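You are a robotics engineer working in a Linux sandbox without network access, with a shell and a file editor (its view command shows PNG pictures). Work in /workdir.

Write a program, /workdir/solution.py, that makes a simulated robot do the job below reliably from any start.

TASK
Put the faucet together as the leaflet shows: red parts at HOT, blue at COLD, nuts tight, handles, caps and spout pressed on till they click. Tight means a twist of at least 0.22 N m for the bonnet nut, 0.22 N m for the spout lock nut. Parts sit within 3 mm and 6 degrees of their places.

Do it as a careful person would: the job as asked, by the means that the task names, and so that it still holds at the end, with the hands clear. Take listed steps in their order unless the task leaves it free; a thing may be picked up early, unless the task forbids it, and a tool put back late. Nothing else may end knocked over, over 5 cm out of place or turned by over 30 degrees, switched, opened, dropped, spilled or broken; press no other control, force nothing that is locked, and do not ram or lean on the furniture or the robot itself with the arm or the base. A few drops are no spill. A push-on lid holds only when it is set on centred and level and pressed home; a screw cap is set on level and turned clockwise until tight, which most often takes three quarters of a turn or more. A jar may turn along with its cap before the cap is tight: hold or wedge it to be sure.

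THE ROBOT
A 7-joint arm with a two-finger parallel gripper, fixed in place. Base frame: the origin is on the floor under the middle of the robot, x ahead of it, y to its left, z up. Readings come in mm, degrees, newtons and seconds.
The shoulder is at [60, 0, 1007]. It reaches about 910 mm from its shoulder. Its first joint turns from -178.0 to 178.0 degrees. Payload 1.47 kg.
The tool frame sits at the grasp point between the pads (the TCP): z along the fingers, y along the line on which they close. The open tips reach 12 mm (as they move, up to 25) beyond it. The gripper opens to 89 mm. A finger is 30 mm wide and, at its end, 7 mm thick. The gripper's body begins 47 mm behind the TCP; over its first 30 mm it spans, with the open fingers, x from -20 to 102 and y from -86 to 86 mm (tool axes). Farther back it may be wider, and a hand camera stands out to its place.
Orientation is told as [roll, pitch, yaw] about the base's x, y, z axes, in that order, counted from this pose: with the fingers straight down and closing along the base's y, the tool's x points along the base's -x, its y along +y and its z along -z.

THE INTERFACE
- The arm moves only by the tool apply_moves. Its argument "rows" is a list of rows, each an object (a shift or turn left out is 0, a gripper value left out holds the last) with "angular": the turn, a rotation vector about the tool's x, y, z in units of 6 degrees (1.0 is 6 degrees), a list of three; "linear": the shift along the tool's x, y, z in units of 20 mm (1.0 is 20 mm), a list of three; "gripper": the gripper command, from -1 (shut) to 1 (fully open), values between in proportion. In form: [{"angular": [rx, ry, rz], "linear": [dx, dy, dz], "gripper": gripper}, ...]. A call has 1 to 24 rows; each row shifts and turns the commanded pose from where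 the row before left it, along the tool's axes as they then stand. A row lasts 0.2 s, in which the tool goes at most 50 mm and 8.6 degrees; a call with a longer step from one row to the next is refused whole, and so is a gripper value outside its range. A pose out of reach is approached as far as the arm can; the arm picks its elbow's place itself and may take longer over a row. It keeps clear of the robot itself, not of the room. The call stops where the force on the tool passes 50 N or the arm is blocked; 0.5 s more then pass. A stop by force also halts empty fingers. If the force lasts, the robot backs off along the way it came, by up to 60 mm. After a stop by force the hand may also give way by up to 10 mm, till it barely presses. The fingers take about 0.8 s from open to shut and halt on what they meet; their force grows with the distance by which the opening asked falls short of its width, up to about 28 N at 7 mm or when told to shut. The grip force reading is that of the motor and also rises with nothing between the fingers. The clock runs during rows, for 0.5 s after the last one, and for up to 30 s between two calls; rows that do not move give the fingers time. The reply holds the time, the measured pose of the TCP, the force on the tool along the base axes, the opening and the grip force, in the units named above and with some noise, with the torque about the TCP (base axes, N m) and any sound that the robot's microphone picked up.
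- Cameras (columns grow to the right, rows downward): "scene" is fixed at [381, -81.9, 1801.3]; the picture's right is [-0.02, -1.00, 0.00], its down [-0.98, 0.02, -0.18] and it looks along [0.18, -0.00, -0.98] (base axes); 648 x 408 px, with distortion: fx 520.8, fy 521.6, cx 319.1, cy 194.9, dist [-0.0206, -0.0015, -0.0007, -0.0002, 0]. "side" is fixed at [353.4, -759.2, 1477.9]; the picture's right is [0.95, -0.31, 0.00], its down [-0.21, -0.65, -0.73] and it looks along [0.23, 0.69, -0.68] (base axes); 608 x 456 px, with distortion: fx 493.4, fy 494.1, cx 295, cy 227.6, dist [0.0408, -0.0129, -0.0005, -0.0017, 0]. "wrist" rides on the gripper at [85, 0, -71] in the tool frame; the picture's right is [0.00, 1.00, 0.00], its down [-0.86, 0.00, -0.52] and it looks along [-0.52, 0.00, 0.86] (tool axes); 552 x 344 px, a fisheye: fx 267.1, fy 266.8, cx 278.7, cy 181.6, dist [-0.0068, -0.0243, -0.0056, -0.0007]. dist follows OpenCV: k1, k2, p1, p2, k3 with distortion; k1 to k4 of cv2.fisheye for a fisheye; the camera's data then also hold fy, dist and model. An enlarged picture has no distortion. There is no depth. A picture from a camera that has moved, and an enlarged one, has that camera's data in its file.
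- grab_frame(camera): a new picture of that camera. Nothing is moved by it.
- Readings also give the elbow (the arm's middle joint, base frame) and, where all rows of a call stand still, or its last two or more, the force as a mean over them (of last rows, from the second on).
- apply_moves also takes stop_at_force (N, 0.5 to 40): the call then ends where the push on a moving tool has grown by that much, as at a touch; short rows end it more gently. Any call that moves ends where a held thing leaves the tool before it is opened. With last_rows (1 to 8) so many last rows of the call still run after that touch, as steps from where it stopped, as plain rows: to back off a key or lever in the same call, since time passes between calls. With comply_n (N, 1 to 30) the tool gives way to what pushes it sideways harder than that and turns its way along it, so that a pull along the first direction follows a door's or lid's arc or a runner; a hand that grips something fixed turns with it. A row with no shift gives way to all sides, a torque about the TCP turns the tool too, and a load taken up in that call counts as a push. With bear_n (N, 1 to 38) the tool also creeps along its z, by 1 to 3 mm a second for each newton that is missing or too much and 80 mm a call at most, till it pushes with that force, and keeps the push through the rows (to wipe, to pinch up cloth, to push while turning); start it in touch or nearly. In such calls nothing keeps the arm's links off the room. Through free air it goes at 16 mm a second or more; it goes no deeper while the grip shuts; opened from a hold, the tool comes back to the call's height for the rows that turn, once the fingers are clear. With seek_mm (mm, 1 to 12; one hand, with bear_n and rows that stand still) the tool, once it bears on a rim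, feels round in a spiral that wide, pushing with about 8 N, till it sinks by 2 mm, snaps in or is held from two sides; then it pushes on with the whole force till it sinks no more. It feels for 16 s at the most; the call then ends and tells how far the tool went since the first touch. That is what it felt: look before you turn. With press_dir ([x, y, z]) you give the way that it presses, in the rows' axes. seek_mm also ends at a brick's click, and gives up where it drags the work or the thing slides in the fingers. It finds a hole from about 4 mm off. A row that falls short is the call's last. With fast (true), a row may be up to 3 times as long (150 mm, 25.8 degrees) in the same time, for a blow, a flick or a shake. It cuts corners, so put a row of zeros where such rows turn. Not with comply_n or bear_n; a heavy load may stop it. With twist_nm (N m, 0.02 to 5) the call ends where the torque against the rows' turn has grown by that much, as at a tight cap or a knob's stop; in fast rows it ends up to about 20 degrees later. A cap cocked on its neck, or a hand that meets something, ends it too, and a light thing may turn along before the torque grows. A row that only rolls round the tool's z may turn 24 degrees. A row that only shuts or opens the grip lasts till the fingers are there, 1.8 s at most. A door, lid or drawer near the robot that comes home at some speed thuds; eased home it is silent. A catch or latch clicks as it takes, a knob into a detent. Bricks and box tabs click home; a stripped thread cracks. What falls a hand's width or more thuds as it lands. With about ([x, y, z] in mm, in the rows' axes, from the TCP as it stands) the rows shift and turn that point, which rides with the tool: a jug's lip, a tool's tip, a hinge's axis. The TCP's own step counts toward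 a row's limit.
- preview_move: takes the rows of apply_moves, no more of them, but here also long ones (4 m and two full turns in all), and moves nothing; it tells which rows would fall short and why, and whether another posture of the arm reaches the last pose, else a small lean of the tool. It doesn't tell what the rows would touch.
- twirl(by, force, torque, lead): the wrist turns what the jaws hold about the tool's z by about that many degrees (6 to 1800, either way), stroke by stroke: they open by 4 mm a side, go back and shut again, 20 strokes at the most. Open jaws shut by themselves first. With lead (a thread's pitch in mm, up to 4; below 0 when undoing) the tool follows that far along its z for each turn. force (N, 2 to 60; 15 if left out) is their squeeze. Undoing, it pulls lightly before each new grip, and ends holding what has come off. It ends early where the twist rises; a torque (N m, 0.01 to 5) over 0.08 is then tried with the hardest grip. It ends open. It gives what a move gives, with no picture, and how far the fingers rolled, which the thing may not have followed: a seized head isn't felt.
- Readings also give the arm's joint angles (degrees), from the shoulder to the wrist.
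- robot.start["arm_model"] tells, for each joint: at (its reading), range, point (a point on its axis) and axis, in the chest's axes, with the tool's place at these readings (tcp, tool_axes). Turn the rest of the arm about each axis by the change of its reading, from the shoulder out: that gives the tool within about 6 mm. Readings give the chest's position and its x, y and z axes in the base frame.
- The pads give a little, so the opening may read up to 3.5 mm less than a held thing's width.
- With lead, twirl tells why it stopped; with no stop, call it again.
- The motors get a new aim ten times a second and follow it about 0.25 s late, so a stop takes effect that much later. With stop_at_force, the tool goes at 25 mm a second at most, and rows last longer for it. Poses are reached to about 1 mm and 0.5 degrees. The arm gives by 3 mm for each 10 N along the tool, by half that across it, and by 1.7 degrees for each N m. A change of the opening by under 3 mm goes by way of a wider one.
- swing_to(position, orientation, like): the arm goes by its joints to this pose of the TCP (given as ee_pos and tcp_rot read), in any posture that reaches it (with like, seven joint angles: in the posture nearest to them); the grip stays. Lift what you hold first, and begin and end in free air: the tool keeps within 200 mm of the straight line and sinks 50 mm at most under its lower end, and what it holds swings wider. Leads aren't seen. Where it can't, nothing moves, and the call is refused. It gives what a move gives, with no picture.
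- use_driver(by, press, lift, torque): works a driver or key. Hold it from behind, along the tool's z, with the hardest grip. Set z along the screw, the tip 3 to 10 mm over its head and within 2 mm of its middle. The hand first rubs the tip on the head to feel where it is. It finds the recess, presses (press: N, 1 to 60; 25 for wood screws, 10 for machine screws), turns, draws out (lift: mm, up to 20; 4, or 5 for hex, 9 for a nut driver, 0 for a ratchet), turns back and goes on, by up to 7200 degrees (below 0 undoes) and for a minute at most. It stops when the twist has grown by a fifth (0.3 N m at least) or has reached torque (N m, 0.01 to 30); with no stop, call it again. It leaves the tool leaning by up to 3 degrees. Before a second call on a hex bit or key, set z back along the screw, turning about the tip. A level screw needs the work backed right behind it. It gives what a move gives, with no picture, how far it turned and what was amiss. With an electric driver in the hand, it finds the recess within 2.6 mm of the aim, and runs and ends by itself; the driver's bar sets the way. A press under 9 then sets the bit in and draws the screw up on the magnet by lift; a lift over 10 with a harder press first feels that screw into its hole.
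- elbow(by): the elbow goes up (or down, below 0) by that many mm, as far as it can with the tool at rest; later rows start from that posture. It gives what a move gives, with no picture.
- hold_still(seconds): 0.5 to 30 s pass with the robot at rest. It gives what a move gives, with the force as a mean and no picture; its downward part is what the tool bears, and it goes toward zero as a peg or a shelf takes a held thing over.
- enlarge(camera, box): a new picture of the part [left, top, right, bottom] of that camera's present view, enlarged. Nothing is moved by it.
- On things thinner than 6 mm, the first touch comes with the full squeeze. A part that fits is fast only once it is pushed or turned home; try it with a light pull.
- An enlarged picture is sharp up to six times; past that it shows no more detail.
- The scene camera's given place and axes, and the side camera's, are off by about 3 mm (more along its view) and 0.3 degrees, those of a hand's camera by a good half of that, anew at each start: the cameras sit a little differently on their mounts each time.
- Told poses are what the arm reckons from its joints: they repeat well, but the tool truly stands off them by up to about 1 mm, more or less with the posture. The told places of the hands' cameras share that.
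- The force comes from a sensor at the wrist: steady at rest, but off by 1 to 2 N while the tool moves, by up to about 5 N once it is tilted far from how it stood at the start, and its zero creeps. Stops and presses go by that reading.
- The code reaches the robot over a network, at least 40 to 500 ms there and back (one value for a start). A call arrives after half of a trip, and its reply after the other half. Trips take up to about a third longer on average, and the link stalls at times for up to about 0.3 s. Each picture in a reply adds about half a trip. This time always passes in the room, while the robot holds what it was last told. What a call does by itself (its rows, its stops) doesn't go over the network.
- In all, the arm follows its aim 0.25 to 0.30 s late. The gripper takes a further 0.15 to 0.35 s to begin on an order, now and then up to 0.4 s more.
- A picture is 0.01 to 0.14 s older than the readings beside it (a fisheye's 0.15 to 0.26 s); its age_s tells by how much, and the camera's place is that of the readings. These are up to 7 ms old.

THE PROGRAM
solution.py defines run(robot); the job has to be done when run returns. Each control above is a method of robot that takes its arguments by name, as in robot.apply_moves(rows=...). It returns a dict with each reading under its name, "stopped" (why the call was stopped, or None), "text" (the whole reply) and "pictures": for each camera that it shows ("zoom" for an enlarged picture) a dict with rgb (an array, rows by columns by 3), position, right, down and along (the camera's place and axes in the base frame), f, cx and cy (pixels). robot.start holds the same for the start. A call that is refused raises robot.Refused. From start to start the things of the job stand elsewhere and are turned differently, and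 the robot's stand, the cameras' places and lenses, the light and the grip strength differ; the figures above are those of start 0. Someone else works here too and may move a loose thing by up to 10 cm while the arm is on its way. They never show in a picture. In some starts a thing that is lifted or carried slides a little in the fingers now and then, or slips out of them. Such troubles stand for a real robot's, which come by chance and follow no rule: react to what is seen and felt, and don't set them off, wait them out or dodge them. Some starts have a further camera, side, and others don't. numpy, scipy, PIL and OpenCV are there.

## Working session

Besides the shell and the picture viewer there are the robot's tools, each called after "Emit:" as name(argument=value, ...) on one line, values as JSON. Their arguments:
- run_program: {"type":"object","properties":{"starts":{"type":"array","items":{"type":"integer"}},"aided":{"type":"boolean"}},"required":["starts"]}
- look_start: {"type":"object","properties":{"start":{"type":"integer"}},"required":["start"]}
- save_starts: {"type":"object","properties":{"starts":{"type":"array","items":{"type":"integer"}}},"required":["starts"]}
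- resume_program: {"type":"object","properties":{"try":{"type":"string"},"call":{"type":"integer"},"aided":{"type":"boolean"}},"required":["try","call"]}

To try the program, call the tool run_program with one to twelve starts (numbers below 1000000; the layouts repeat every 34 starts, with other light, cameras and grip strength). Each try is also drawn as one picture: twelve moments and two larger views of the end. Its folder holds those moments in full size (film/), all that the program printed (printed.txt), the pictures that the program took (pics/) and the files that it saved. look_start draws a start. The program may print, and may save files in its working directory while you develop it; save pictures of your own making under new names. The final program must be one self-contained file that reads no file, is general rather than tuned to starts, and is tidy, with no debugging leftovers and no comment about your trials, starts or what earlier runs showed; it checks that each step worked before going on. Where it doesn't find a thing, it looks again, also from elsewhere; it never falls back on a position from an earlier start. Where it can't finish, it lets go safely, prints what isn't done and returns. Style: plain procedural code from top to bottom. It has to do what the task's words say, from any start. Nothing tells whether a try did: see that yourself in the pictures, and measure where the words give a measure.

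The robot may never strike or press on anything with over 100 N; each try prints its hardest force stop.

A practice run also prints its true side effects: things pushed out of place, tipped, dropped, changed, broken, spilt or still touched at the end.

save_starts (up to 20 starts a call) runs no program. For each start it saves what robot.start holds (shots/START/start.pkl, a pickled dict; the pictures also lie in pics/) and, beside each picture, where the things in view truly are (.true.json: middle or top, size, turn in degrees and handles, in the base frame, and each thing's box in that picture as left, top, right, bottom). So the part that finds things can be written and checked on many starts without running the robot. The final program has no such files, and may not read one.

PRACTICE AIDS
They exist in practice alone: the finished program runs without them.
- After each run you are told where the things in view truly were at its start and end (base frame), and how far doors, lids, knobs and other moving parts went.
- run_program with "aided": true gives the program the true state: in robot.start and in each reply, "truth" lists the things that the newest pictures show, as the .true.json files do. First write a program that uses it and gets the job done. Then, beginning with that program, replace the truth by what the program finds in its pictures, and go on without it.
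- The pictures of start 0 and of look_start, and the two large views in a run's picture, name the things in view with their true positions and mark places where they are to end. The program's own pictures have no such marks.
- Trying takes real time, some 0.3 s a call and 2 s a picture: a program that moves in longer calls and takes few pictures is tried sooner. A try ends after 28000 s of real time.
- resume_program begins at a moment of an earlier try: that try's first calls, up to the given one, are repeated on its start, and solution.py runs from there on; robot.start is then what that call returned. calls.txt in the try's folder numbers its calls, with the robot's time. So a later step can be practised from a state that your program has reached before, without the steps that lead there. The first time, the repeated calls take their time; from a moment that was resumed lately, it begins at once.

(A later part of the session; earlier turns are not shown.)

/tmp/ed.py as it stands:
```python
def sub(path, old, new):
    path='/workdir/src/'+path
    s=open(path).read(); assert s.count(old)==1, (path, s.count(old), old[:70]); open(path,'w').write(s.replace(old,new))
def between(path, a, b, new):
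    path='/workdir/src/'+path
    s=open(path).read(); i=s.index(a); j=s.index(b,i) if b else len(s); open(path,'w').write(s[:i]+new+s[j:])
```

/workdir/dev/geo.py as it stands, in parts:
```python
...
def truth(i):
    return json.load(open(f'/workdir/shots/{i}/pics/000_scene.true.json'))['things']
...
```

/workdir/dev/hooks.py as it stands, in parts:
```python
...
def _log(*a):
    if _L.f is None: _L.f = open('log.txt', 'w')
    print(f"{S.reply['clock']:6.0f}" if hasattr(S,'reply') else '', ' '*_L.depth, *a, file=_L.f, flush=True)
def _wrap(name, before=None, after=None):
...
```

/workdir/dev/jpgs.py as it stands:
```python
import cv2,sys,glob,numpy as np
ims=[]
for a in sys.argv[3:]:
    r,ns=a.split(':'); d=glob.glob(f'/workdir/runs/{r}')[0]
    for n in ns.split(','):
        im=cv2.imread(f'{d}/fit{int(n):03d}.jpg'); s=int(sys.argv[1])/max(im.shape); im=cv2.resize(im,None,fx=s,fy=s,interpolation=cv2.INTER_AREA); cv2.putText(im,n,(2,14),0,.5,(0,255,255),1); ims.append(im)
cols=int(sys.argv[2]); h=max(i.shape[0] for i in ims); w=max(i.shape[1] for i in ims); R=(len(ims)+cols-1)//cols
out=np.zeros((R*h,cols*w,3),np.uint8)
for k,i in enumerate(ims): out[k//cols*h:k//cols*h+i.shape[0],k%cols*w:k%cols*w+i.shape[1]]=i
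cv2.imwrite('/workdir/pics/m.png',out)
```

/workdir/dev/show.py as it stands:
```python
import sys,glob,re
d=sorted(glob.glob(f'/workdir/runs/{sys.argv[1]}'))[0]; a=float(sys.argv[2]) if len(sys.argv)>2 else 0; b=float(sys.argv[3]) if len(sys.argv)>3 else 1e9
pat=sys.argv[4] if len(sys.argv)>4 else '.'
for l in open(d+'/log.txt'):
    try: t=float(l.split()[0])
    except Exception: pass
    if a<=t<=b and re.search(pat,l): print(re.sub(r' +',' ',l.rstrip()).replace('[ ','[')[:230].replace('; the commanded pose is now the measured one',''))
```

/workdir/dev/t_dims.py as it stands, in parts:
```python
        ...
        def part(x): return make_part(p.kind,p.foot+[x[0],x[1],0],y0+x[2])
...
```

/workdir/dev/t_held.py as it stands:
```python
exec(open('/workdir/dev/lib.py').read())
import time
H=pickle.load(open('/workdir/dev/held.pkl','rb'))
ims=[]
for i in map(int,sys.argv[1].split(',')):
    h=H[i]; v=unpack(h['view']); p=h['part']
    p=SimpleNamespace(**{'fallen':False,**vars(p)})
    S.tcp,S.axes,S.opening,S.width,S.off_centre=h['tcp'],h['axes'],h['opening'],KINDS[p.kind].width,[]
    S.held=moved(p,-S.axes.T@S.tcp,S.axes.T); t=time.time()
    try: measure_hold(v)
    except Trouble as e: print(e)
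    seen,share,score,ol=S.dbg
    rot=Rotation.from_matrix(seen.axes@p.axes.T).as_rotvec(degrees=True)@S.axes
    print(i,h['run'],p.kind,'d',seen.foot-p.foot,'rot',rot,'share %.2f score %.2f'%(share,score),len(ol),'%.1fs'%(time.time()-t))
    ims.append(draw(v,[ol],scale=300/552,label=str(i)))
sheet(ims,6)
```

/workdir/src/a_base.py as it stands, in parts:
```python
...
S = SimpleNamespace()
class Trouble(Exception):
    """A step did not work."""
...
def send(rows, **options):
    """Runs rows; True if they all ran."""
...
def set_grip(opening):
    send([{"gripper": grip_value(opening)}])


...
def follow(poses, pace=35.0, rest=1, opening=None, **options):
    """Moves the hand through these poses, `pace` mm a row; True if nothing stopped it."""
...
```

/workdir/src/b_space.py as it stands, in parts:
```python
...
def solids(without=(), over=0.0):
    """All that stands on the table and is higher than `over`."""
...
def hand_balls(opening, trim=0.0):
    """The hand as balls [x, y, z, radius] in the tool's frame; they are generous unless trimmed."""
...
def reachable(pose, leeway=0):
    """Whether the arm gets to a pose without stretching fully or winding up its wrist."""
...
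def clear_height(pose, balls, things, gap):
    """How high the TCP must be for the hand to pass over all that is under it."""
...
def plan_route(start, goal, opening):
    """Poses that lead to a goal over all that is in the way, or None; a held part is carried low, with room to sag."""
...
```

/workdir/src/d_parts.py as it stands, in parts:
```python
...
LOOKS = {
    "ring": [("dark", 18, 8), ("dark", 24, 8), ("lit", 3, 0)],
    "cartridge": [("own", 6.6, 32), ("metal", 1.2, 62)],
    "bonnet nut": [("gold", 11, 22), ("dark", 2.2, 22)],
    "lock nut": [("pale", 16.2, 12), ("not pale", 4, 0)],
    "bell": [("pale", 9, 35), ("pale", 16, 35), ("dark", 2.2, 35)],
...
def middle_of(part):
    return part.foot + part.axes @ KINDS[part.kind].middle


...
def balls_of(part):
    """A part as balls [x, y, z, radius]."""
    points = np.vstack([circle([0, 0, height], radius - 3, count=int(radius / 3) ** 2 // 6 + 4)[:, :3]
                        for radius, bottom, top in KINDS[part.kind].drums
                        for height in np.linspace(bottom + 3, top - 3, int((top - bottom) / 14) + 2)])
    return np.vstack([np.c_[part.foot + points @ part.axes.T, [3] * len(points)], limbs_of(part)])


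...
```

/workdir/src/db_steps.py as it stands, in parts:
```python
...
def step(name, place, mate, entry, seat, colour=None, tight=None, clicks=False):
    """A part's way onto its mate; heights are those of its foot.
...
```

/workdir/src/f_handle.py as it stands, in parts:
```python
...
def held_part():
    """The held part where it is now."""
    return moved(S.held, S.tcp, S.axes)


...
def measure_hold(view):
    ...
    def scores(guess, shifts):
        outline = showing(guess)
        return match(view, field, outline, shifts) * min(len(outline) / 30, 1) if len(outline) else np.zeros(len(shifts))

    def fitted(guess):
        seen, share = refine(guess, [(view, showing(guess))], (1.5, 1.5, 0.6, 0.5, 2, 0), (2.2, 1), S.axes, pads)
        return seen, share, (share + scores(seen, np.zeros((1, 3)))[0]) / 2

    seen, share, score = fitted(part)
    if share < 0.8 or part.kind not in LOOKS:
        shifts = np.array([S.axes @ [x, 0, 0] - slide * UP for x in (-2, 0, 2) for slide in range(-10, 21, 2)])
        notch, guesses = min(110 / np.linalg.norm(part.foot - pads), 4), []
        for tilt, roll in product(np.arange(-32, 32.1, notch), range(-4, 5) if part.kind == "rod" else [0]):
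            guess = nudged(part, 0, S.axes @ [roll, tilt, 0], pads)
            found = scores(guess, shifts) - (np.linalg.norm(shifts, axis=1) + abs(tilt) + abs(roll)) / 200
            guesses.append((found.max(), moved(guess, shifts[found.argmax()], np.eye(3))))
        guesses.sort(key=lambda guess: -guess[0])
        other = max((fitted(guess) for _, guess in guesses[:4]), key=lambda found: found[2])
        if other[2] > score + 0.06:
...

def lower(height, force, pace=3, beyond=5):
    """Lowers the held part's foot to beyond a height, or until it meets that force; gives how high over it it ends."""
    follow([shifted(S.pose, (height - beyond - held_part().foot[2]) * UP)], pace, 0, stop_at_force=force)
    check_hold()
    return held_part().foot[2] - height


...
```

```bash
cd /workdir; cat > /tmp/e3.py <<'E'
exec(open('/tmp/ed.py').read())
sub('f_handle.py','for slide in range(-10, 21, 2)])','for slide in range(-10, 11 if by_bend else 21, 2)])')
sub('f_handle.py','''        return seen, share, (share + scores(seen, np.zeros((1, 3)))[0]) / 2
''','''        return seen, share, (share + scores(seen, np.zeros((1, 3)))[0]) / 2 - abs(seen.foot[2] - part.foot[2]) / 200
''')
sub('f_handle.py','def lower(height, force, pace=3, beyond=5):','def lower(height, force, pace, beyond):')
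E
python3 /tmp/e3.py; python3 dev/t_held.py 5,30,55,43,112 | cut -c1-120; cat dev/build.py dev/mkresume.py; wc dev/tiplib.py dev/resumed.py; cat dev/resumed.py | cut -c1-260; ls runs | tail -22 | tr '\n' ' '; grep -h survey runs/032_start12/log.txt runs/028_start12/log.txt | cut -c1-900 | tail -3
```

```text
5 031_start40 spout d [ 6.43 -0.47  1.59] rot [0.05 3.12 0.  ] share 0.82 score 0.75 59 0.1s
30 031_start46 spout d [3.14 0.28 0.82] rot [0.04 1.17 0.  ] share 0.65 score 0.57 51 0.1s
55 033_start37 spout d [10.39 -0.17  2.41] rot [0.09 4.4  0.  ] share 0.81 score 0.71 62 0.1s
43 033_start37 rod d [ 2.56 -1.51 -9.71] rot [-0.45  1.37 -0.01] share 0.75 score 0.59 91 0.8s
112 033_start46 rod d [ 3.7  -1.47 -5.37] rot [0.07 0.96 0.  ] share 0.82 score 0.62 88 0.8s
import glob,sys
s=''.join(open(f).read().rstrip('\n')+'\n\n\n' for f in sorted(glob.glob('/workdir/src/*.py'))).rstrip('\n')+'\n'
for h in sys.argv[1:]: s+='\n\n'+open(f'/workdir/dev/{h}.py').read()
open('/workdir/solution.py','w').write(s); compile(s,'s','exec'); print(len(s.split('\n')),'lines')
"""python3 dev/mkresume.py RUN body.py -> dev/resumed.py"""
import sys,pickle,re,numpy as np
d=pickle.load(open(f'/workdir/runs/{sys.argv[1]}/fits.pkl','rb'))
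log=open(f'/workdir/runs/{sys.argv[1]}/log.txt').read()
mount=re.search(r'mount (\[.*\])',log).group(1)
s=f'''
def _restore(robot):
    begin(robot)
    S.origin, S.frame, S.mount = np.array({d['origin'].tolist()}), np.array({d['frame'].tolist()}), np.array({mount})
    note(S.reply)
def _stands(rod=(60,250), spout=(55,-250)):
    x, y = rod
    S.stands = [block(x - 130, x + 19, y - 22.5, y + 22.5, 763), block(x - 17, x + 18, y - 17, y + 17, 791), column(spout, 24, 748), column(spout, 9, 771)]
    S.rack_holes = np.array([[x-50, y, 744], [x-105, y, 744.]])
def _fitted(n):
    S.fitted = [make_part(s.kind, np.r_[s.place, s.tight or s.seat], colour=s.colour) for s in STEPS[:n]]
def _F(): return S.frame.T @ S.reply['ft_force'], (S.frame.T @ S.reply['ft_torque']).round(2).tolist()
'''+open(sys.argv[2]).read()
open('/workdir/dev/resumed.py','w').write(s)
  23  197 1713 dev/tiplib.py
  20  161 1574 dev/resumed.py
  43  358 3287 total

def _restore(robot):
    begin(robot)
    S.origin, S.frame, S.mount = np.array([627.3117545763473, 384.9026508823815, 0.0]), np.array([[0.7071772130561925, -0.7070363423007875, 0.0], [0.7070363423007875, 0.7071772130561924, 0.0], [0.0, 0.0, 1.0]]), np.array([-1.2, -2.53, -0.74, -0.11, 0.06, 0.05]
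    note(S.reply)
def _stands(rod=(60,250), spout=(55,-250)):
    x, y = rod
    S.stands = [block(x - 130, x + 19, y - 22.5, y + 22.5, 763), block(x - 17, x + 18, y - 17, y + 17, 791), column(spout, 24, 748), column(spout, 9, 771)]
    S.rack_holes = np.array([[x-50, y, 744], [x-105, y, 744.]])
def _fitted(n):
    S.fitted = [make_part(s.kind, np.r_[s.place, s.tight or s.seat], colour=s.colour) for s in STEPS[:n]]
def _F(): return S.frame.T @ S.reply['ft_force'], (S.frame.T @ S.reply['ft_torque']).round(2).tolist()
def _run(robot):
    _restore(robot); _stands(); S.balance = np.ones(3); shots = []
    for name, x, y, r in (('bell',-181,219,45),('nut180',-190,259,35),('spout',-150,195,95),('handle',-12,182,42),('cap',-162,82,25),('nut',-161,31,35),('collar',-122,-28,42),('cap180',-170,-42,25),('cartridge',-82,-161,48),('rod',-119,-210,80),('bell',-146,-1
        for turn in ((-100, 0, 100) if len(shots) % 2 == 0 else (100, 0, -100)):
            at = np.array([x, y, 755.])
            try: look_at(at, 190 + r / 2, turn, 30); shots.append((name, at, _pack(zoom(around(at, r))))); _log(name, S.pose, S.reply['joint angles'])
            except Trouble as e: _log(e)
    _pickle.dump(dict(shots=shots), open('close.pkl', 'wb'))
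025_start9 026_start12 026_start5 027_start12 028_start12 029_start5 030_start5 031_start34 031_start35 031_start37 031_start39 031_start40 031_start43 031_start44 031_start45 031_start46 031_start47 032_start12 033_start35 033_start37 033_start40 033_start46 
```

```bash
cd /workdir; cat dev/tiplib.py; tail -25 runs/028_start12/solution.py | cut -c1-220
```

```text
def _pack(v): return SimpleNamespace(**{**vars(v), 'rgb': cv2.imencode('.png', np.clip(v.rgb + .5, 0, 255).astype(np.uint8))[1]})
def _truth():
    T = {}
    for p in ([-260, -200, 1060], [-260, 220, 1060]):
        travel(make_pose(np.array(p, float), outward(np.array(p)), 10), WIDE_OPEN)
        for c in ('scene', 'side', 'wrist'):
            if c in S.robot.start['pictures']:
                for t in S.robot.grab_frame(camera=c).get('truth', []): T[(t['name'], tuple(np.round(t['centre'], -1)))] = dict(t, at=S.frame.T @ (np.array(t['centre']) - S.origin))
    return list(T.values())
def _tip(part, rng, extra, lean=60):
    gs = [g for g, _ in zip(grasps(part, False), range(300))]
    g = min(gs, key=lambda g: g.lean + abs(g.pose[3] - outward(g.pose)) / 30)
    take(part, g); lift(g.lane)
    balls = np.vstack([hand_balls(S.width + 20), balls_of(S.held)]); best = []
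    for s in level_grid(np.arange(-175, -100, 15.), np.arange(-240, 241, 20.), TABLE).reshape(-1, 3):
        for h in (-55, 55):
            p = make_pose(s, outward(s) + h, lean if part.kind != 'spout' else 10); p[2] = clear_height(p, balls, solids(), 6)
            wr = p[:3] - 247 * hand_axes(*p[3:])[:, 2] - S.shoulder
            if reachable(p) and np.hypot(*wr[:2]) > 300: best.append((p[2] + rng.random() * 5 - min(sideways(s[:1], s[1:2], solids()).min(), 50) / 3, p))
    p = min(best, key=lambda b: b[0])[1]; p[2] += extra
    travel(p); hp = held_part(); set_grip(S.width + 20); S.held = None
    follow([shifted(S.pose, [0, 0, 90])]); note(S.robot.hold_still(seconds=1))
    S.loose.append(make_part('bell', [*(hp.foot + 12 * hp.axes[:, 2])[:2], TABLE])); _log('dropped', part.kind, hp.foot, S.reply['joint angles'])
        k = [k for k in KINDS if k in t['name']][0]
        if k in ('rod', 'spout'): continue
        if t['tilt'] < 5: S.loose.append(make_part(k, [*t['at'][:2], TABLE], t['yaw'] - bearing(S.frame[:, 0])))
        else: S.loose.append(make_part('bell', [*t['at'][:2], TABLE])); S.loose[-1].foot[2] = t['foot_top_z'][1] - 35; S.loose[-1].tipped = 1
        _log('K', t['name'], t['at'], t['tilt'])
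def _run(robot):
    _restore(robot); _stands(); rng = np.random.default_rng(1); shots = []
    S.loose = [make_part('bell', [x, y, 775]) for x in range(-230, -60, 40) for y in range(-300, 300, 40)]
    right_posture(); _known()
    for part in sorted([p for p in S.loose if p.kind in ('cartridge', 'cap', 'rod', 'spout')], key=lambda p: (p.kind in ('rod', 'spout'), p.foot[0])):
        try:
            right_posture(); _tip(part, rng, 0, 28 if part.kind in ('cartridge', 'rod') else 40)
        except (Trouble, ValueError) as e:
            _log('trouble', part.kind, e); S.held = None; S.way_out = []; set_grip(S.opening + 10); follow([shifted(S.pose, [0, 0, 90])])
    right_posture(); S.loose = []
    for x, y in ((60, 250), (-150, 215), (-150, 0), (-150, -215), (50, -250)):
        m = np.array([x, y, 760.]); look_at(m, 350); shots.append(('survey', m, _pack(zoom(around(m, 150)))))
    T = _truth()
    for t in T:
        _log('T', t['name'], t['at'], t['tilt'], t['foot_top_z'])
        if t['tilt'] > 8 and t['at'][2] > 700:
            for turn, slant in ((0, 0), (70, 40)):
                try: look_at(t['at'], 190, turn, slant); shots.append((t['name'], t['at'], _pack(zoom(around(t['at'], 85 if t['name'] in ('lift rod', 'faucet spout') else 42)))))
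                except Trouble as e: _log(e)
    _pickle.dump(dict(shots=shots, truth=T, stands=S.stands, shoulder=S.shoulder), open('tipped.pkl', 'wb'))
```

```bash
cd /workdir; cat > dev/drops.py <<'E'
_D = SimpleNamespace(rng=None, due=False, truth=[], done=set())
class _Proxy:
    def __init__(self, robot): self.r = robot
    def __getattr__(self, n): return getattr(self.r, n)
    def enlarge(self, **k):
        r = self.r.enlarge(**k); _D.truth = r.get('truth') or []; return r
def _near(place):
    ts = [(np.linalg.norm((S.frame.T @ (np.array(t['centre']) - S.origin) - place)[:2]), k) for k, t in enumerate(_D.truth)]
    if not ts: return None
    t = _D.truth[min(ts)[1]]
    return f"{t['name']} {S.frame.T @ (np.array(t['centre']) - S.origin)} tilt {t['tilt']}"
_wrap('identify', after=lambda r, m, find, w: _log('   TRUE', _near(middle_of(r or find))))
_begin = begin
def begin(robot):
    _begin(_Proxy(robot)); _D.rng = np.random.default_rng(int(abs(robot.start['pictures']['scene']['position'][0]) * 100))
_put_on, _travel = put_on, travel
def put_on(step):
    _D.due = step.title not in _D.done and _D.rng.random() < _RATE.get(step.kind, 0.3); _D.done.add(step.title)
    try: _put_on(step)
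    finally: _D.due = False
def travel(goal, opening=None):
    if not (_D.due and S.held): return _travel(goal, opening)
    _D.due = False
    start, route = S.pose, plan_route(S.pose, goal, S.opening)
    k = int(len(route) * _D.rng.random() * 0.7) + 1
    follow(route[:k], 22, 0)
    balls = np.vstack([hand_balls(S.width + 12), balls_of(S.held)])
    if _D.rng.random() < 0.7 and S.held.kind in LOOKS:
        p = S.pose + [0, 0, 0, 0, _D.rng.uniform(25, 50)]; p[2] = max(p[2], clear_height(p, balls, solids(), 8))
        if p[4] < 62 and reachable(p): follow([np.r_[p[:3], S.pose[3:]], p])
    _log('DROP', S.held.kind, held_part().foot, 'lean', S.pose[4].round())
    set_grip(S.opening + 8); send([{}] * 2); set_grip(0)
    S.way_out = []
    raise Trouble("the arm was stopped on its way")
_RATE = {'ring': 0.15, 'rod': 0.4, 'spout': 0.3}
E
python3 dev/build.py hooks drops
```

```text
1829 lines
```

Emit:
run_program(starts=[1,2,3,4,6,7], aided=true)

```text
start 1: the program ran to its end; ended at 2148 s after 850 calls; force stops 0; side effects: faucet handle cold on the floor; picture: runs/034_start1/film.png
truly, at the start (base frame, mm): base ring middle [413.0, 325.0, 744.0], turned 40.0 degrees; base ring middle [521.0, 208.0, 744.0], turned -51.0 degrees; base ring middle [774.0, 96.0, 744.0], turned -7.0 degrees; red cartridge middle [455.0, 578.0, 771.0], turned -14.0 degrees; tall trim bell middle [340.0, 445.0, 757.0], turned -37.0 degrees; blue cartridge middle [505.0, 467.0, 771.0], turned -27.0 degrees; tall trim bell middle [659.0, 78.0, 757.0], turned 40.0 degrees; low spout collar middle [608.0, 234.0, 751.0], turned 43.0 degrees; lift rod middle [527.0, 569.0, 805.0], turned -45.0 degrees; bonnet nut middle [446.0, 251.0, 751.0], turned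 -32.0 degrees; cross handle middle [455.0, 401.0, 753.0], turned -43.0 degrees; red index cap middle [497.0, 325.0, 747.0], turned -69.0 degrees; bonnet nut middle [566.0, 149.0, 751.0], turned 166.0 degrees; cross handle middle [706.0, 159.0, 753.0], turned 93.0 degrees; blue index cap middle [647.0, 195.0, 747.0], turned -38.0 degrees; spout lock nut middle [559.0, 311.0, 746.0], turned -9.0 degrees
truly, at the end (base frame, mm): base ring middle [590.0, 422.0, 802.0], turned 35.0 degrees; base ring middle [661.0, 350.0, 802.0], turned 15.0 degrees; base ring middle [732.0, 278.0, 802.0], turned 8.0 degrees; red cartridge middle [589.0, 422.0, 829.0], turned -31.0 degrees; tall trim bell middle [589.0, 422.0, 823.0], turned -57.0 degrees; blue cartridge middle [733.0, 278.0, 829.0], turned 174.0 degrees; tall trim bell middle [734.0, 278.0, 823.0], turned -172.0 degrees; low spout collar middle [662.0, 350.0, 817.0], turned -88.0 degrees; lift rod middle [527.0, 569.0, 805.0], turned -45.0 degrees; bonnet nut middle [589.0, 422.0, 823.0], turned -48.0 degrees; cross handle middle [589.0, 422.0, 859.0], turned -47.0 degrees; red index cap middle [497.0, 325.0, 747.0], turned -69.0 degrees; bonnet nut middle [733.0, 278.0, 823.0], turned 18.0 degrees; cross handle middle [309.0, -434.0, 13.0], turned -65.0 degrees; blue index cap middle [657.0, 132.0, 749.0], turned 38.0 degrees; spout lock nut middle [485.0, 267.0, 746.0], turned 143.0 degrees
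ring at COLD: the arm was stopped on its way
lock nut on the middle post: the arm was stopped on its way
collar on the middle post: the arm was stopped on its way
handle at COLD: the arm was stopped on its way
handle at COLD: the arm was stopped on its way
handle at COLD: the handle was not found
handle at COLD: the handle was not found
handle at COLD: the arm was stopped on its way
handle at COLD: the handle was not found
Not done: handle at COLD; red cap at HOT; blue cap at COLD; rod in its hole; spout on the middle post

start 2: the program ran to its end; ended at 1623 s after 630 calls; force stops 0; side effects: none; picture: runs/034_start2/film.png
truly, at the start (base frame, mm): base ring middle [226.0, 495.0, 744.0], turned 91.0 degrees; base ring middle [319.0, 243.0, 744.0], turned 67.0 degrees; base ring middle [493.0, 52.0, 744.0], turned -44.0 degrees; red cartridge middle [263.0, 367.0, 771.0], turned 78.0 degrees; tall trim bell middle [143.0, 436.0, 757.0], turned -132.0 degrees; blue cartridge middle [317.0, 662.0, 771.0], turned -129.0 degrees; tall trim bell middle [467.0, 132.0, 757.0], turned -32.0 degrees; low spout collar middle [441.0, 295.0, 751.0], turned -40.0 degrees; lift rod middle [350.0, 605.0, 805.0], turned -45.0 degrees; bonnet nut middle [277.0, 305.0, 751.0], turned -35.0 degrees; cross handle middle [311.0, 426.0, 753.0], turned 105.0 degrees; red index cap middle [375.0, 372.0, 747.0], turned -117.0 degrees; bonnet nut middle [389.0, 164.0, 751.0], turned 134.0 degrees; cross handle middle [580.0, 117.0, 753.0], turned -145.0 degrees; blue index cap middle [536.0, 209.0, 747.0], turned 159.0 degrees; spout lock nut middle [338.0, 334.0, 746.0], turned 72.0 degrees
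truly, at the end (base frame, mm): base ring middle [412.0, 458.0, 802.0], turned 72.0 degrees; base ring middle [484.0, 385.0, 802.0], turned 65.0 degrees; base ring middle [557.0, 314.0, 802.0], turned -18.0 degrees; red cartridge middle [413.0, 458.0, 829.0], turned 69.0 degrees; tall trim bell middle [412.0, 459.0, 823.0], turned -158.0 degrees; blue cartridge middle [556.0, 314.0, 829.0], turned -166.0 degrees; tall trim bell middle [556.0, 314.0, 823.0], turned -17.0 degrees; low spout collar middle [484.0, 385.0, 817.0], turned -36.0 degrees; lift rod middle [350.0, 605.0, 805.0], turned -45.0 degrees; bonnet nut middle [556.0, 314.0, 823.0], turned 68.0 degrees; cross handle middle [556.0, 314.0, 859.0], turned 135.0 degrees; red index cap middle [396.0, 380.0, 747.0], turned -11.0 degrees; bonnet nut middle [412.0, 457.0, 823.0], turned 142.0 degrees; cross handle middle [412.0, 457.0, 859.0], turned -134.0 degrees; blue index cap middle [536.0, 209.0, 747.0], turned 159.0 degrees; spout lock nut middle [484.0, 385.0, 812.0], turned 58.0 degrees
bonnet nut at HOT: the arm was stopped on its way
handle at HOT: the arm was stopped on its way
handle at COLD: the arm was stopped on its way
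red cap at HOT: the cap is not in the fingers
red cap at HOT: the cap is not in the fingers
red cap at HOT: the cap is not in the fingers
red cap at HOT: the cap is not in the fingers
red cap at HOT: the cap is not in the fingers
red cap at HOT: the cap is not in the fingers
Not done: red cap at HOT; blue cap at COLD; rod in its hole; spout on the middle post

start 3: the program ran to its end; ended at 1885 s after 637 calls; force stops 0; side effects: none; picture: runs/034_start3/film.png
truly, at the start (base frame, mm): base ring middle [253.0, 283.0, 744.0], turned -88.0 degrees; base ring middle [461.0, 116.0, 744.0], turned -45.0 degrees; base ring middle [741.0, -34.0, 744.0], turned -113.0 degrees; red cartridge middle [384.0, 160.0, 771.0], turned 119.0 degrees; tall trim bell middle [376.0, 276.0, 757.0], turned 140.0 degrees; blue cartridge middle [534.0, 572.0, 771.0], turned -165.0 degrees; tall trim bell middle [568.0, -2.0, 757.0], turned 32.0 degrees; low spout collar middle [532.0, 167.0, 751.0], turned -21.0 degrees; lift rod middle [456.0, 499.0, 805.0], turned -45.0 degrees; bonnet nut middle [420.0, 215.0, 751.0], turned 76.0 degrees; cross handle middle [301.0, 379.0, 753.0], turned 15.0 degrees; red index cap middle [396.0, 344.0, 747.0], turned -177.0 degrees; bonnet nut middle [514.0, 71.0, 751.0], turned -59.0 degrees; cross handle middle [661.0, 70.0, 753.0], turned -44.0 degrees; blue index cap middle [586.0, 97.0, 747.0], turned 48.0 degrees; spout lock nut middle [463.0, 267.0, 746.0], turned -32.0 degrees
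truly, at the end (base frame, mm): base ring middle [590.0, 280.0, 802.0], turned -115.0 degrees; base ring middle [519.0, 350.0, 802.0], turned -24.0 degrees; base ring middle [662.0, 207.0, 802.0], turned -91.0 degrees; red cartridge middle [519.0, 351.0, 829.0], turned 126.0 degrees; tall trim bell middle [662.0, 208.0, 823.0], turned 84.0 degrees; blue cartridge middle [662.0, 208.0, 829.0], turned 163.0 degrees; tall trim bell middle [520.0, 351.0, 823.0], turned 69.0 degrees; low spout collar middle [590.0, 279.0, 817.0], turned -12.0 degrees; lift rod middle [617.0, 308.0, 813.0], turned -68.0 degrees; bonnet nut middle [519.0, 351.0, 823.0], turned 63.0 degrees; cross handle middle [519.0, 351.0, 859.0], turned -46.0 degrees; red index cap middle [519.0, 351.0, 874.0], turned 173.0 degrees; bonnet nut middle [662.0, 208.0, 823.0], turned -73.0 degrees; cross handle middle [662.0, 208.0, 859.0], turned -48.0 degrees; blue index cap middle [662.0, 208.0, 874.0], turned 60.0 degrees; spout lock nut middle [590.0, 279.0, 812.0], turned -51.0 degrees
red cartridge at HOT: the arm was stopped on its way
bell at HOT: the arm was stopped on its way
bell at COLD: the bell is not where it was
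bell at COLD: the bell is not where it was
The faucet is put together.

start 4: the program ran to its end; ended at 1069 s after 400 calls; force stops 0; side effects: none; picture: runs/034_start4/film.png
truly, at the start (base frame, mm): base ring middle [233.0, 319.0, 744.0], turned -168.0 degrees; base ring middle [436.0, 240.0, 744.0], turned 45.0 degrees; base ring middle [579.0, -8.0, 744.0], turned -89.0 degrees; red cartridge middle [388.0, 482.0, 771.0], turned 110.0 degrees; tall trim bell middle [179.0, 426.0, 757.0], turned 29.0 degrees; blue cartridge middle [293.0, 557.0, 771.0], turned 145.0 degrees; tall trim bell middle [509.0, 79.0, 757.0], turned -42.0 degrees; low spout collar middle [665.0, 233.0, 751.0], turned -16.0 degrees; lift rod middle [385.0, 569.0, 805.0], turned -45.0 degrees; bonnet nut middle [285.0, 255.0, 751.0], turned -146.0 degrees; cross handle middle [279.0, 392.0, 753.0], turned -37.0 degrees; red index cap middle [365.0, 306.0, 747.0], turned -50.0 degrees; bonnet nut middle [389.0, 169.0, 751.0], turned 46.0 degrees; cross handle middle [628.0, 72.0, 753.0], turned 155.0 degrees; blue index cap middle [498.0, 206.0, 747.0], turned 105.0 degrees; spout lock nut middle [351.0, 222.0, 746.0], turned -121.0 degrees
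truly, at the end (base frame, mm): base ring middle [519.0, 350.0, 802.0], turned 170.0 degrees; base ring middle [448.0, 422.0, 802.0], turned 60.0 degrees; base ring middle [592.0, 278.0, 802.0], turned -60.0 degrees; red cartridge middle [447.0, 422.0, 829.0], turned 102.0 degrees; tall trim bell middle [449.0, 423.0, 823.0], turned 3.0 degrees; blue cartridge middle [591.0, 279.0, 829.0], turned 105.0 degrees; tall trim bell middle [592.0, 278.0, 823.0], turned -25.0 degrees; low spout collar middle [520.0, 350.0, 817.0], turned 1.0 degrees; lift rod middle [546.0, 377.0, 813.0], turned -67.0 degrees; bonnet nut middle [448.0, 422.0, 823.0], turned -169.0 degrees; cross handle middle [448.0, 422.0, 859.0], turned -43.0 degrees; red index cap middle [448.0, 422.0, 874.0], turned -48.0 degrees; bonnet nut middle [592.0, 278.0, 823.0], turned 24.0 degrees; cross handle middle [592.0, 278.0, 859.0], turned 135.0 degrees; blue index cap middle [592.0, 278.0, 874.0], turned 108.0 degrees; spout lock nut middle [520.0, 350.0, 812.0], turned -133.0 degrees
handle at COLD: the arm was stopped on its way
The faucet is put together.

start 6: the program ran to its end; ended at 1341 s after 576 calls; force stops 0; side effects: none; picture: runs/034_start6/film.png
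truly, at the start (base frame, mm): base ring middle [363.0, 199.0, 744.0], turned -41.0 degrees; base ring middle [489.0, 95.0, 744.0], turned -54.0 degrees; base ring middle [655.0, -122.0, 744.0], turned 45.0 degrees; red cartridge middle [377.0, 282.0, 771.0], turned 131.0 degrees; tall trim bell middle [311.0, 313.0, 757.0], turned 160.0 degrees; blue cartridge middle [487.0, 148.0, 771.0], turned -155.0 degrees; tall trim bell middle [529.0, 202.0, 757.0], turned -116.0 degrees; low spout collar middle [631.0, 67.0, 751.0], turned -37.0 degrees; lift rod middle [491.0, 463.0, 805.0], turned -45.0 degrees; bonnet nut middle [437.0, 169.0, 751.0], turned 112.0 degrees; cross handle middle [444.0, 338.0, 753.0], turned 42.0 degrees; red index cap middle [461.0, 249.0, 747.0], turned -57.0 degrees; bonnet nut middle [527.0, 25.0, 751.0], turned -157.0 degrees; cross handle middle [685.0, -10.0, 753.0], turned -49.0 degrees; blue index cap middle [661.0, 123.0, 747.0], turned -52.0 degrees; spout lock nut middle [586.0, 147.0, 746.0], turned 155.0 degrees
truly, at the end (base frame, mm): base ring middle [554.0, 316.0, 802.0], turned -42.0 degrees; base ring middle [625.0, 244.0, 802.0], turned -49.0 degrees; base ring middle [698.0, 172.0, 802.0], turned 72.0 degrees; red cartridge middle [554.0, 316.0, 829.0], turned 114.0 degrees; tall trim bell middle [699.0, 172.0, 823.0], turned 123.0 degrees; blue cartridge middle [698.0, 172.0, 829.0], turned -152.0 degrees; tall trim bell middle [555.0, 316.0, 823.0], turned -91.0 degrees; low spout collar middle [627.0, 244.0, 817.0], turned -23.0 degrees; lift rod middle [491.0, 463.0, 805.0], turned -45.0 degrees; bonnet nut middle [554.0, 316.0, 823.0], turned 102.0 degrees; cross handle middle [554.0, 316.0, 859.0], turned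 45.0 degrees; red index cap middle [478.0, 291.0, 747.0], turned 64.0 degrees; bonnet nut middle [698.0, 172.0, 823.0], turned -166.0 degrees; cross handle middle [698.0, 172.0, 859.0], turned -45.0 degrees; blue index cap middle [661.0, 123.0, 747.0], turned -52.0 degrees; spout lock nut middle [626.0, 244.0, 812.0], turned 146.0 degrees
red cartridge at HOT: the arm was stopped on its way
blue cartridge at COLD: the arm was stopped on its way
lock nut on the middle post: the arm was stopped on its way
bell at HOT: the arm was stopped on its way
collar on the middle post: the arm was stopped on its way
red cap at HOT: the arm was stopped on its way
red cap at HOT: the cap is not in the fingers
red cap at HOT: the cap is not in the fingers
red cap at HOT: the cap is not in the fingers
red cap at HOT: the cap is not in the fingers
red cap at HOT: the cap is not in the fingers
Not done: red cap at HOT; blue cap at COLD; rod in its hole; spout on the middle post

start 7: the program ran to its end; ended at 1881 s after 725 calls; force stops 0; side effects: faucet ring hot on the floor; picture: runs/034_start7/film.png
truly, at the start (base frame, mm): base ring middle [354.0, 514.0, 744.0], turned -126.0 degrees; base ring middle [460.0, 127.0, 744.0], turned 133.0 degrees; base ring middle [650.0, -76.0, 744.0], turned -158.0 degrees; red cartridge middle [406.0, 208.0, 771.0], turned 53.0 degrees; tall trim bell middle [254.0, 354.0, 757.0], turned -127.0 degrees; blue cartridge middle [296.0, 294.0, 771.0], turned -65.0 degrees; tall trim bell middle [710.0, 134.0, 757.0], turned -36.0 degrees; low spout collar middle [529.0, 186.0, 751.0], turned -46.0 degrees; lift rod middle [456.0, 499.0, 805.0], turned -45.0 degrees; bonnet nut middle [360.0, 244.0, 751.0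], turned 130.0 degrees; cross handle middle [437.0, 377.0, 753.0], turned 141.0 degrees; red index cap middle [368.0, 326.0, 747.0], turned -15.0 degrees; bonnet nut middle [513.0, 83.0, 751.0], turned 44.0 degrees; cross handle middle [615.0, 23.0, 753.0], turned 99.0 degrees; blue index cap middle [573.0, 77.0, 747.0], turned -150.0 degrees; spout lock nut middle [468.0, 220.0, 746.0], turned -48.0 degrees
truly, at the end (base frame, mm): base ring middle [-128.0, 718.0, 4.0], turned -135.0 degrees; base ring middle [518.0, 351.0, 802.0], turned 153.0 degrees; base ring middle [590.0, 279.0, 802.0], turned -131.0 degrees; red cartridge middle [406.0, 208.0, 771.0], turned 53.0 degrees; tall trim bell middle [254.0, 354.0, 757.0], turned -127.0 degrees; blue cartridge middle [296.0, 294.0, 771.0], turned -65.0 degrees; tall trim bell middle [710.0, 134.0, 757.0], turned -36.0 degrees; low spout collar middle [529.0, 186.0, 751.0], turned -46.0 degrees; lift rod middle [456.0, 499.0, 805.0], turned -45.0 degrees; bonnet nut middle [360.0, 244.0, 751.0], turned 130.0 degrees; cross handle middle [437.0, 377.0, 753.0], turned 141.0 degrees; red index cap middle [368.0, 326.0, 747.0], turned -15.0 degrees; bonnet nut middle [513.0, 83.0, 751.0], turned 44.0 degrees; cross handle middle [615.0, 23.0, 753.0], turned 99.0 degrees; blue index cap middle [573.0, 77.0, 747.0], turned -150.0 degrees; spout lock nut middle [468.0, 220.0, 746.0], turned -48.0 degrees
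ring at HOT: the arm was stopped on its way
ring at COLD: the ring was not found
ring at COLD: the arm was stopped on its way
ring at COLD: the ring was not found
ring at COLD: the ring was not found
ring at COLD: the arm was stopped on its way
ring at COLD: the ring was not found
Not done: ring at COLD; red cartridge at HOT; blue cartridge at COLD; bonnet nut at HOT; bonnet nut at COLD; lock nut on the middle post; bell at HOT; bell at COLD; collar on the middle post; handle at HOT; handle at COLD; red cap at HOT; blue cap at COLD; rod in its hole; spout on the middle post
```

```bash
cd /workdir; python3 dev/show.py 034_start1 0 99999 '.' | awk '/STEP lock nut/{f=1} /STEP bell at HOT/{f=0} f' | cut -c1-200 | head -40
```

```text
 612 == STEP lock nut on the middle post real 422 calls 168
 612 pick lock nut [-99.8 45.8 740. ] pose [-103.9 47. 769.5 -15. 12. ] side 0 slack 14
 616 fit 35 look_closely lock nut at [-99.3 45.5 740. ] d [-0.5 -0.4 0. ] rot [0. 0. 0.] share 0.96 n 56
 624 picked open 35.6 grip 27.4 held [-1.8 0.1 29.5] j [23.7, 31.9, 8.2, 112.8, -11.0, 23.8, 9.9]
 628 DROP lock nut [-53.6 14.8 825. ] lean 12.0
 632 !! install Trouble the arm was stopped on its way | pose [-57.9 16. 854. -16. 11.9] open 0.0
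 640 fit 36 seen_on_mate lock nut at [-0. 0.3 820.6] d [-0. 0.3 0.6] rot [0. 0. 0.] share 0.38 n 40
 645 fit 37 seen_on_mate lock nut at [-0.1 -0.2 821.9] d [-0.1 -0.2 -0.1] rot [0. 0. 0.] share 0.57 n 42
 645 == STEP lock nut on the middle post real 438 calls 183
 687 ~ ['fingers rolled: 161.0', 'strokes: 5', 'stopped: the twist at the wrist rose to the torque asked for'] F [-0.4 -0.3 0.1] open 42.8 pose [-2.5 1.3 837.2 3.9 -0.8]
 691 fit 38 seen_on_mate lock nut at [-0.2 0.3 805.6] d [-0.2 0.3 -0.4] rot [0. 0. 0.] share 0.61 n 36
```

```bash
cd /workdir; for s in 1 2 3 4 6 7; do echo "--- $s"; grep -h 'DROP\| identify\|TRUE\|set down\|!!' runs/034_start$s/log.txt | sed -e 's/  */ /g' -e 's/| pose.*//' -e 's/pose \[.*//' -e 's/identify [0-9]* \(.*\) mid \(.*\) facing.* score \(.*\) ->/id \1 \2 \3 ->/' | cut -c1-170 | head -24; done
```

```text
--- 1
 112 DROP ring [-104.3 -244.8 793.2] lean 54.0
 117 !! install Trouble the arm was stopped on its way 
 165 id ring [ -86.7 -259.5 744. ] tilt 0 0.95 -> ring mid [ -86.9 -259.5 744. ] tilt 0 facing 1 under 740.0 score 0.82 9s
 165 TRUE base ring [ -86.9 -255.9 744. ] tilt 0
 628 DROP lock nut [-53.6 14.8 825. ] lean 12.0
 632 !! install Trouble the arm was stopped on its way 
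 814 DROP collar [-54.4 0.1 831.3] lean 50.0
 818 !! install Trouble the arm was stopped on its way 
 866 id collar [-182. 62.6 751. ] tilt 0 0.77 -> None 9s
 866 TRUE spout lock nut [-184.4 68.5 746. ] tilt 0
 885 id collar [-110.6 -65.5 751. ] tilt 0 0.57 -> collar mid [-109.6 -55.9 751.1] tilt 180 facing 179 under 740.0 score 0.73 11s
 885 TRUE low spout collar [-110.7 -53. 751. ] tilt 180
 914 set down collar mid [-145.1 -30.3 763.1] tilt 101 facing 88 under 739.0 score 0.73 
 926 id collar [-145.1 -30.3 763.1] tilt 101 0.73 -> collar mid [-133.4 -32.4 764.3] tilt 101 facing 93 under 740.0 score 0.63 9s
 926 TRUE low spout collar [-134.8 -29. 764. ] tilt 100
 956 set down collar mid [-146.2 -29.9 750.4] tilt 0 facing -76 under 739.2 score 0.63 
 968 id collar [-146.2 -29.9 750.4] tilt 0 0.63 -> collar mid [-143.5 -30.1 751. ] tilt 0 facing -1 under 740.0 score 0.71 9s
 968 TRUE low spout collar [-145.4 -26.9 751. ] tilt 0
 1042 DROP handle [-59.7 -86.4 838.3] lean 13.0
 1046 !! install Trouble the arm was stopped on its way 
 1089 id blue cap [-157.3 -149.1 747. ] tilt 0 0.88 -> blue cap mid [-157.2 -152.7 748.9] tilt 90 facing 83 under 740.1 score 0.61 12s
 1089 TRUE blue index cap [-157.9 -148.6 749. ] tilt 90
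 1129 id handle [-181. 58.9 756.7] tilt 55 0.49 -> None 18s
 1129 TRUE spout lock nut [-184.4 68.5 746. ] tilt 0
--- 2
 221 DROP bonnet nut [-96.3 69.7 780.6] lean 0.0
 226 !! install Trouble the arm was stopped on its way 
 274 id lock nut [-148. 63.7 746. ] tilt 0 0.97 -> lock nut mid [-148.4 62.8 746. ] tilt 0 facing -4 under 740.0 score 0.85 13s
 274 TRUE None
 296 id red cap [-65.2 63.2 747. ] tilt 0 0.89 -> red cap mid [-64.6 63.3 747. ] tilt 0 facing 1 under 740.0 score 0.89 14s
 296 TRUE None
 318 id bonnet nut [-117.7 86.7 751. ] tilt 0 0.76 -> bonnet nut mid [-116.3 80.1 751.2] tilt 180 facing 175 under 740.0 score 0.81 12s
 318 TRUE None
 487 set down bonnet nut mid [-164.7 139.9 759.9] tilt 90 facing -94 under 742.2 score 0.81 
 504 id bonnet nut [-164.7 139.9 759.9] tilt 90 0.81 -> bonnet nut mid [-158.8 139.3 758. ] tilt 88 facing -94 under 740.0 score 0.74 10s
 504 TRUE bonnet nut [-157.7 139.5 757. ] tilt 90
 532 set down bonnet nut mid [-165. 139.8 752.6] tilt 0 facing -0 under 741.6 score 0.74 
 549 id bonnet nut [-165. 139.8 752.6] tilt 0 0.74 -> bonnet nut mid [-166.4 138.1 751. ] tilt 0 facing 1 under 740.0 score 0.90 10s
 549 TRUE bonnet nut [-164.7 138.1 751. ] tilt 0
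 1025 DROP handle [-66.8 107. 817.8] lean 31.0
 1029 !! install Trouble the arm was stopped on its way 
 1081 id handle [-82.2 101.7 753. ] tilt 0 0.72 -> handle mid [-81.4 100.4 753. ] tilt 0 facing 70 under 740.0 score 0.57 10s
 1081 TRUE cross handle [-80.6 102. 753. ] tilt 0
 1146 set down handle mid [-144. 99.1 752.8] tilt 0 facing 69 under 739.8 score 0.57 
 1160 id handle [-144. 99.1 752.8] tilt 0 0.57 -> handle mid [-142.1 97.1 753. ] tilt 0 facing 70 under 740.0 score 0.58 9s
 1160 TRUE cross handle [-141.4 97.8 753. ] tilt 0
 1183 DROP handle [-129.7 -11.6 755.2] lean 33.0
 1188 !! install Trouble the arm was stopped on its way 
 1238 id handle [-139.8 -18.1 753. ] tilt 0 0.78 -> handle mid [-139.2 -19.2 753. ] tilt 0 facing 78 under 740.0 score 0.58 11s
--- 3
 181 DROP cartridge [-163.6 28. 749.8] lean 0.0
 186 !! install Trouble the arm was stopped on its way 
 196 set down red cartridge mid [-175.5 9.9 780.8] tilt 0 facing -8 under 749.8 score 0.72 
 228 id red cartridge [-177.2 9.6 771. ] tilt 0 0.76 -> red cartridge mid [-177.4 9.7 771. ] tilt 0 facing -33 under 740.0 score 0.73 10s
 228 TRUE red cartridge [-179. 9.6 771. ] tilt 0
 901 DROP bell [-39.1 112.4 837.2] lean 44.0
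 905 !! install Trouble the arm was stopped on its way 
 977 id bell [117.7 224. 764.2] tilt 97 0.64 -> None 16s
 977 TRUE lift rod [ 59.5 250.5 805. ] tilt 0
 1005 id bell [ -8.2 -245.4 764.2] tilt 97 0.62 -> None 15s
 1005 TRUE cross handle [ -99.3 -197.7 753. ] tilt 0
 1025 id bell [-206.8 36.3 764.2] tilt 97 0.56 -> None 12s
 1025 TRUE tall trim bell [-228.5 22.3 764. ] tilt 96
 1045 id bell [ 75.7 157.3 764.2] tilt 97 0.50 -> bell mid [ 66.9 142.3 765.8] tilt 97 facing -180 under 741.6 score 0.51 12s
 1045 TRUE red cartridge [ -0.7 101.3 829. ] tilt 0
 1090 !! take Trouble the bell is not where it was 
 1139 id bell [115.9 224.4 764.2] tilt 97 0.65 -> None 14s
 1139 TRUE lift rod [ 59.5 250.5 805. ] tilt 0
 1166 id bell [ -8.2 -245.4 764.2] tilt 97 0.62 -> None 15s
 1166 TRUE cross handle [ -99.3 -197.7 753. ] tilt 0
 1186 id bell [-208.6 36.3 764.2] tilt 97 0.58 -> None 13s
 1186 TRUE tall trim bell [-229.9 22.3 763. ] tilt 96
 1207 id bell [ 66.9 142.3 765.8] tilt 97 0.51 -> bell mid [ 66.1 145. 764.9] tilt 100 facing 180 under 740.0 score 0.51 13s
 1207 TRUE tall trim bell [ -0. 100.6 823. ] tilt 0
--- 4
 830 DROP handle [-100.7 -126.7 761.7] lean 0.0
 835 !! install Trouble the arm was stopped on its way 
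 883 id handle [ -99.9 -125.3 753. ] tilt 0 0.76 -> handle mid [ -99.2 -124.3 753. ] tilt 0 facing 8 under 740.0 score 0.56 11s
 883 TRUE cross handle [-100.8 -126.1 753. ] tilt 0
--- 6
 141 DROP cartridge [-109.3 192.4 757.7] lean 30.0
 145 !! install Trouble the arm was stopped on its way 
 195 id red cartridge [-114.2 196.6 771. ] tilt 0 0.80 -> red cartridge mid [-114.4 196.6 771. ] tilt 0 facing -28 under 740.0 score 0.81 10s
 195 TRUE red cartridge [-113.5 198.1 771. ] tilt 0
 238 DROP cartridge [-79.7 -85.6 775.5] lean 0.0
 241 !! install Trouble the arm was stopped on its way 
 285 id blue cartridge [-79.1 -85.4 771. ] tilt 0 0.83 -> blue cartridge mid [-79.6 -85.2 771. ] tilt 0 facing -31 under 740.0 score 0.80 10s
 285 TRUE blue cartridge [-79. -83.9 771. ] tilt 0
 599 DROP lock nut [-26.8 -8. 850.9] lean 39.0
 602 !! install Trouble the arm was stopped on its way 
 650 id lock nut [-67.1 -32.3 746. ] tilt 0 0.93 -> lock nut mid [-67.2 -32.3 746. ] tilt 0 facing 0 under 740.0 score 0.88 9s
 650 TRUE spout lock nut [-65.8 -30.8 746. ] tilt 0
 885 DROP bell [-84.6 58.7 785.7] lean 40.0
 888 !! install Trouble the arm was stopped on its way 
 937 id bell [-79.8 35.3 757.5] tilt 0 0.90 -> bell mid [-80.2 35.2 757.5] tilt 0 facing 1 under 740.0 score 0.72 10s
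 937 TRUE tall trim bell [-78.8 37. 757. ] tilt 0
 1043 !! install Trouble the arm was stopped on its way 
 1090 id collar [-112.4 -9.6 751. ] tilt 0 0.97 -> collar mid [-111.9 -9.7 751. ] tilt 0 facing -2 under 740.0 score 0.78 9s
 1090 TRUE low spout collar [-111.2 -8.4 751. ] tilt 0
 1225 DROP cap [-89. 115.4 788.1] lean 0.0
 1228 !! install Trouble the arm was stopped on its way 
 1248 !! take Trouble the cap is not in the fingers 
 1267 !! take Trouble the cap is not in the fingers 
 1287 !! take Trouble the cap is not in the fingers 
--- 7
 58 DROP ring [-35.6 337.7 765.1] lean 44.0
 62 !! install Trouble the arm was stopped on its way 
 135 id ring [ -12.3 -258.7 767. ] tilt 90 0.84 -> None 16s
 135 TRUE tall trim bell [ -18.7 -186.4 757. ] tilt 0
 150 id ring [ 84.2 159.8 767. ] tilt 90 0.64 -> None 10s
 150 TRUE lift rod [ 60.4 251.2 805. ] tilt 0
 171 id ring [-284.5 -6.1 767. ] tilt 90 0.60 -> None 12s
 171 TRUE base ring [-200.2 -14.3 744. ] tilt 0
 190 id ring [ -4.8 222.3 767. ] tilt 90 0.59 -> None 11s
 190 TRUE cross handle [-39.4 178.5 753. ] tilt 0
 211 id ring [ -53.9 -122.8 767. ] tilt 90 0.58 -> None 13s
 211 TRUE tall trim bell [ -18.7 -186.4 757. ] tilt 0
 226 id ring [ 82.9 -165.4 767. ] tilt 90 0.57 -> None 11s
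 226 TRUE tall trim bell [ -18.7 -186.4 757. ] tilt 0
 250 id ring [ 84.4 -89.8 767. ] tilt 90 0.54 -> None 13s
 250 TRUE tall trim bell [ -18.7 -186.4 757. ] tilt 0
 271 id ring [-287.2 -240.5 767. ] tilt 90 0.52 -> None 11s
 271 TRUE base ring [-209.8 -292.2 744. ] tilt 0
 325 id ring [ -54.5 -102. 767. ] tilt 90 0.83 -> None 15s
 325 TRUE tall trim bell [ -18.7 -186.4 757. ] tilt 0
 344 id ring [-54.5 118. 767. ] tilt 90 0.75 -> None 11s
 344 TRUE cross handle [-39.4 178.5 753. ] tilt 0
 367 id ring [ 6.5 -250.2 767. ] tilt 90 0.75 -> None 13s
 367 TRUE tall trim bell [ -18.7 -186.4 757. ] tilt 0
```

```bash
cd /workdir; python3 dev/show.py 034_start2 0 99999 '.' | awk '/STEP red cap/{f=1} f' | cut -c1-170 | head -14;  python3 dev/show.py 034_start6 1225 1260 '.' | cut -c1-170 | head; grep -h 'seen_on_mate lock' runs/03[134]_*/log.txt | awk '{print $(NF-2)}' | sort | tr '\n' ' '; n=$(grep 'seen_on_mate cap' runs/034_start6/log.txt | head -1 | awk '{print $3}'); m=$(grep 'seen_on_mate lock' runs/034_start4/log.txt | head -1 | awk '{print $3}'); python3 dev/jpgs.py 330 5 034_start1:37,38 034_start4:$m 034_start6:$n,$((n+1))
```

```text
 1269 == STEP red cap at HOT real 823 calls 352
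 1269 pick cap [-64.6 63.3 740. ] pose [-64.6 63. 772.3 0.6 0. ] side 0 slack 6
 1275 fit 82 look_closely cap at [-65.2 63.2 740. ] d [0.3 -0.1 0. ] rot [0. 0. 0.] share 1.00 n 40
 1285 !! take Trouble the cap is not in the fingers | pose [-64.8 63.5 774.2 0.5 0.5] open 9.3
 1296 fit 83 seen_on_mate cap at [-0.5 101.6 875.2] d [-0.5 0. 2.2] rot [0. 0. 0.] share 0.20 n 40
 1301 fit 84 seen_on_mate cap at [-0.2 101.7 872. ] d [-0.2 0.1 1. ] rot [0. 0. 0.] share 0.23 n 40
 1305 fit 85 seen_on_mate cap at [-0.1 101.6 872.4] d [-0.1 -0. 1.4] rot [0. 0. 0.] share 0.23 n 40
 1319 finds [('cap', [-65, 64, 747], 0, 0.89), ('cap', [-65, 66, 747], 0, 0.86), ('cap', [-63, 67, 747], 0, 0.67), ('cap', [-43, 98, 805], 0, 0.59)] missing [('cap', 'red
 1332 identify 86 red cap mid [-65.5 64.1 747. ] tilt 0 facing 0 under 740.0 score 0.89 -> red cap mid [-64.8 64.2 747. ] tilt 0 facing -0 under 740.0 score 0.92 10s
 1332 TRUE red index cap [-63. 64.5 747. ] tilt 180
 1332 finds [] missing [] real 861
 1332 survey [('rod', [61, 250, 744], 0.6), ('spout', [55, -250, 748], 0.6), ('cap', [-89, -161, 740], 0.97), ('cap', [-65, 64, 740], 0.92)] missing []
 1332 == STEP red cap at HOT real 861 calls 373
 1332 pick cap [-64.8 64.2 740. ] pose [-64.8 64. 772.3 -0.3 0. ] side 0 slack 6
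 1225 DROP cap [-89. 115.4 788.1] lean 0.0
 1228 !! install Trouble the arm was stopped on its way | pose [-88.7 116.3 820.7 -44.8 0. ] open 0.0
 1237 fit 95 seen_on_mate cap at [0.3 101.9 864.1] d [0.3 0.3 -2.9] rot [0. 0. 0.] share 0.62 n 40
 1237 == STEP red cap at HOT real 832 calls 407
 1237 pick cap [0.3 101.9 864.1] pose [-2.6 109.4 896.4 105. 0. ] side -8 slack 8
 1241 fit 96 look_closely cap at [-0.3 102.2 864.1] d [-0.7 -0.6 0. ] rot [0. 0. 0.] share 0.68 n 40
 1248 !! take Trouble the cap is not in the fingers | pose [-3.2 109.2 896.4 105.1 0. ] open 0.0
 1257 fit 97 seen_on_mate cap at [0.4 101.9 863.7] d [0.4 0.3 -3.3] rot [0. 0. 0.] share 0.60 n 40
 1257 == STEP red cap at HOT real 841 calls 416
 1257 pick cap [0.4 101.9 863.7] pose [-2.6 109.4 896. 105. 0. ] side -8 slack 8
0.33 0.36 0.38 0.39 0.39 0.42 0.47 0.53 0.57 0.61 0.83 0.86 0.89 0.89 0.89 0.89 0.89 0.92 0.92 0.92 0.92 0.94 0.94 0.94 0.97 0.97 0.97 0.97 
```

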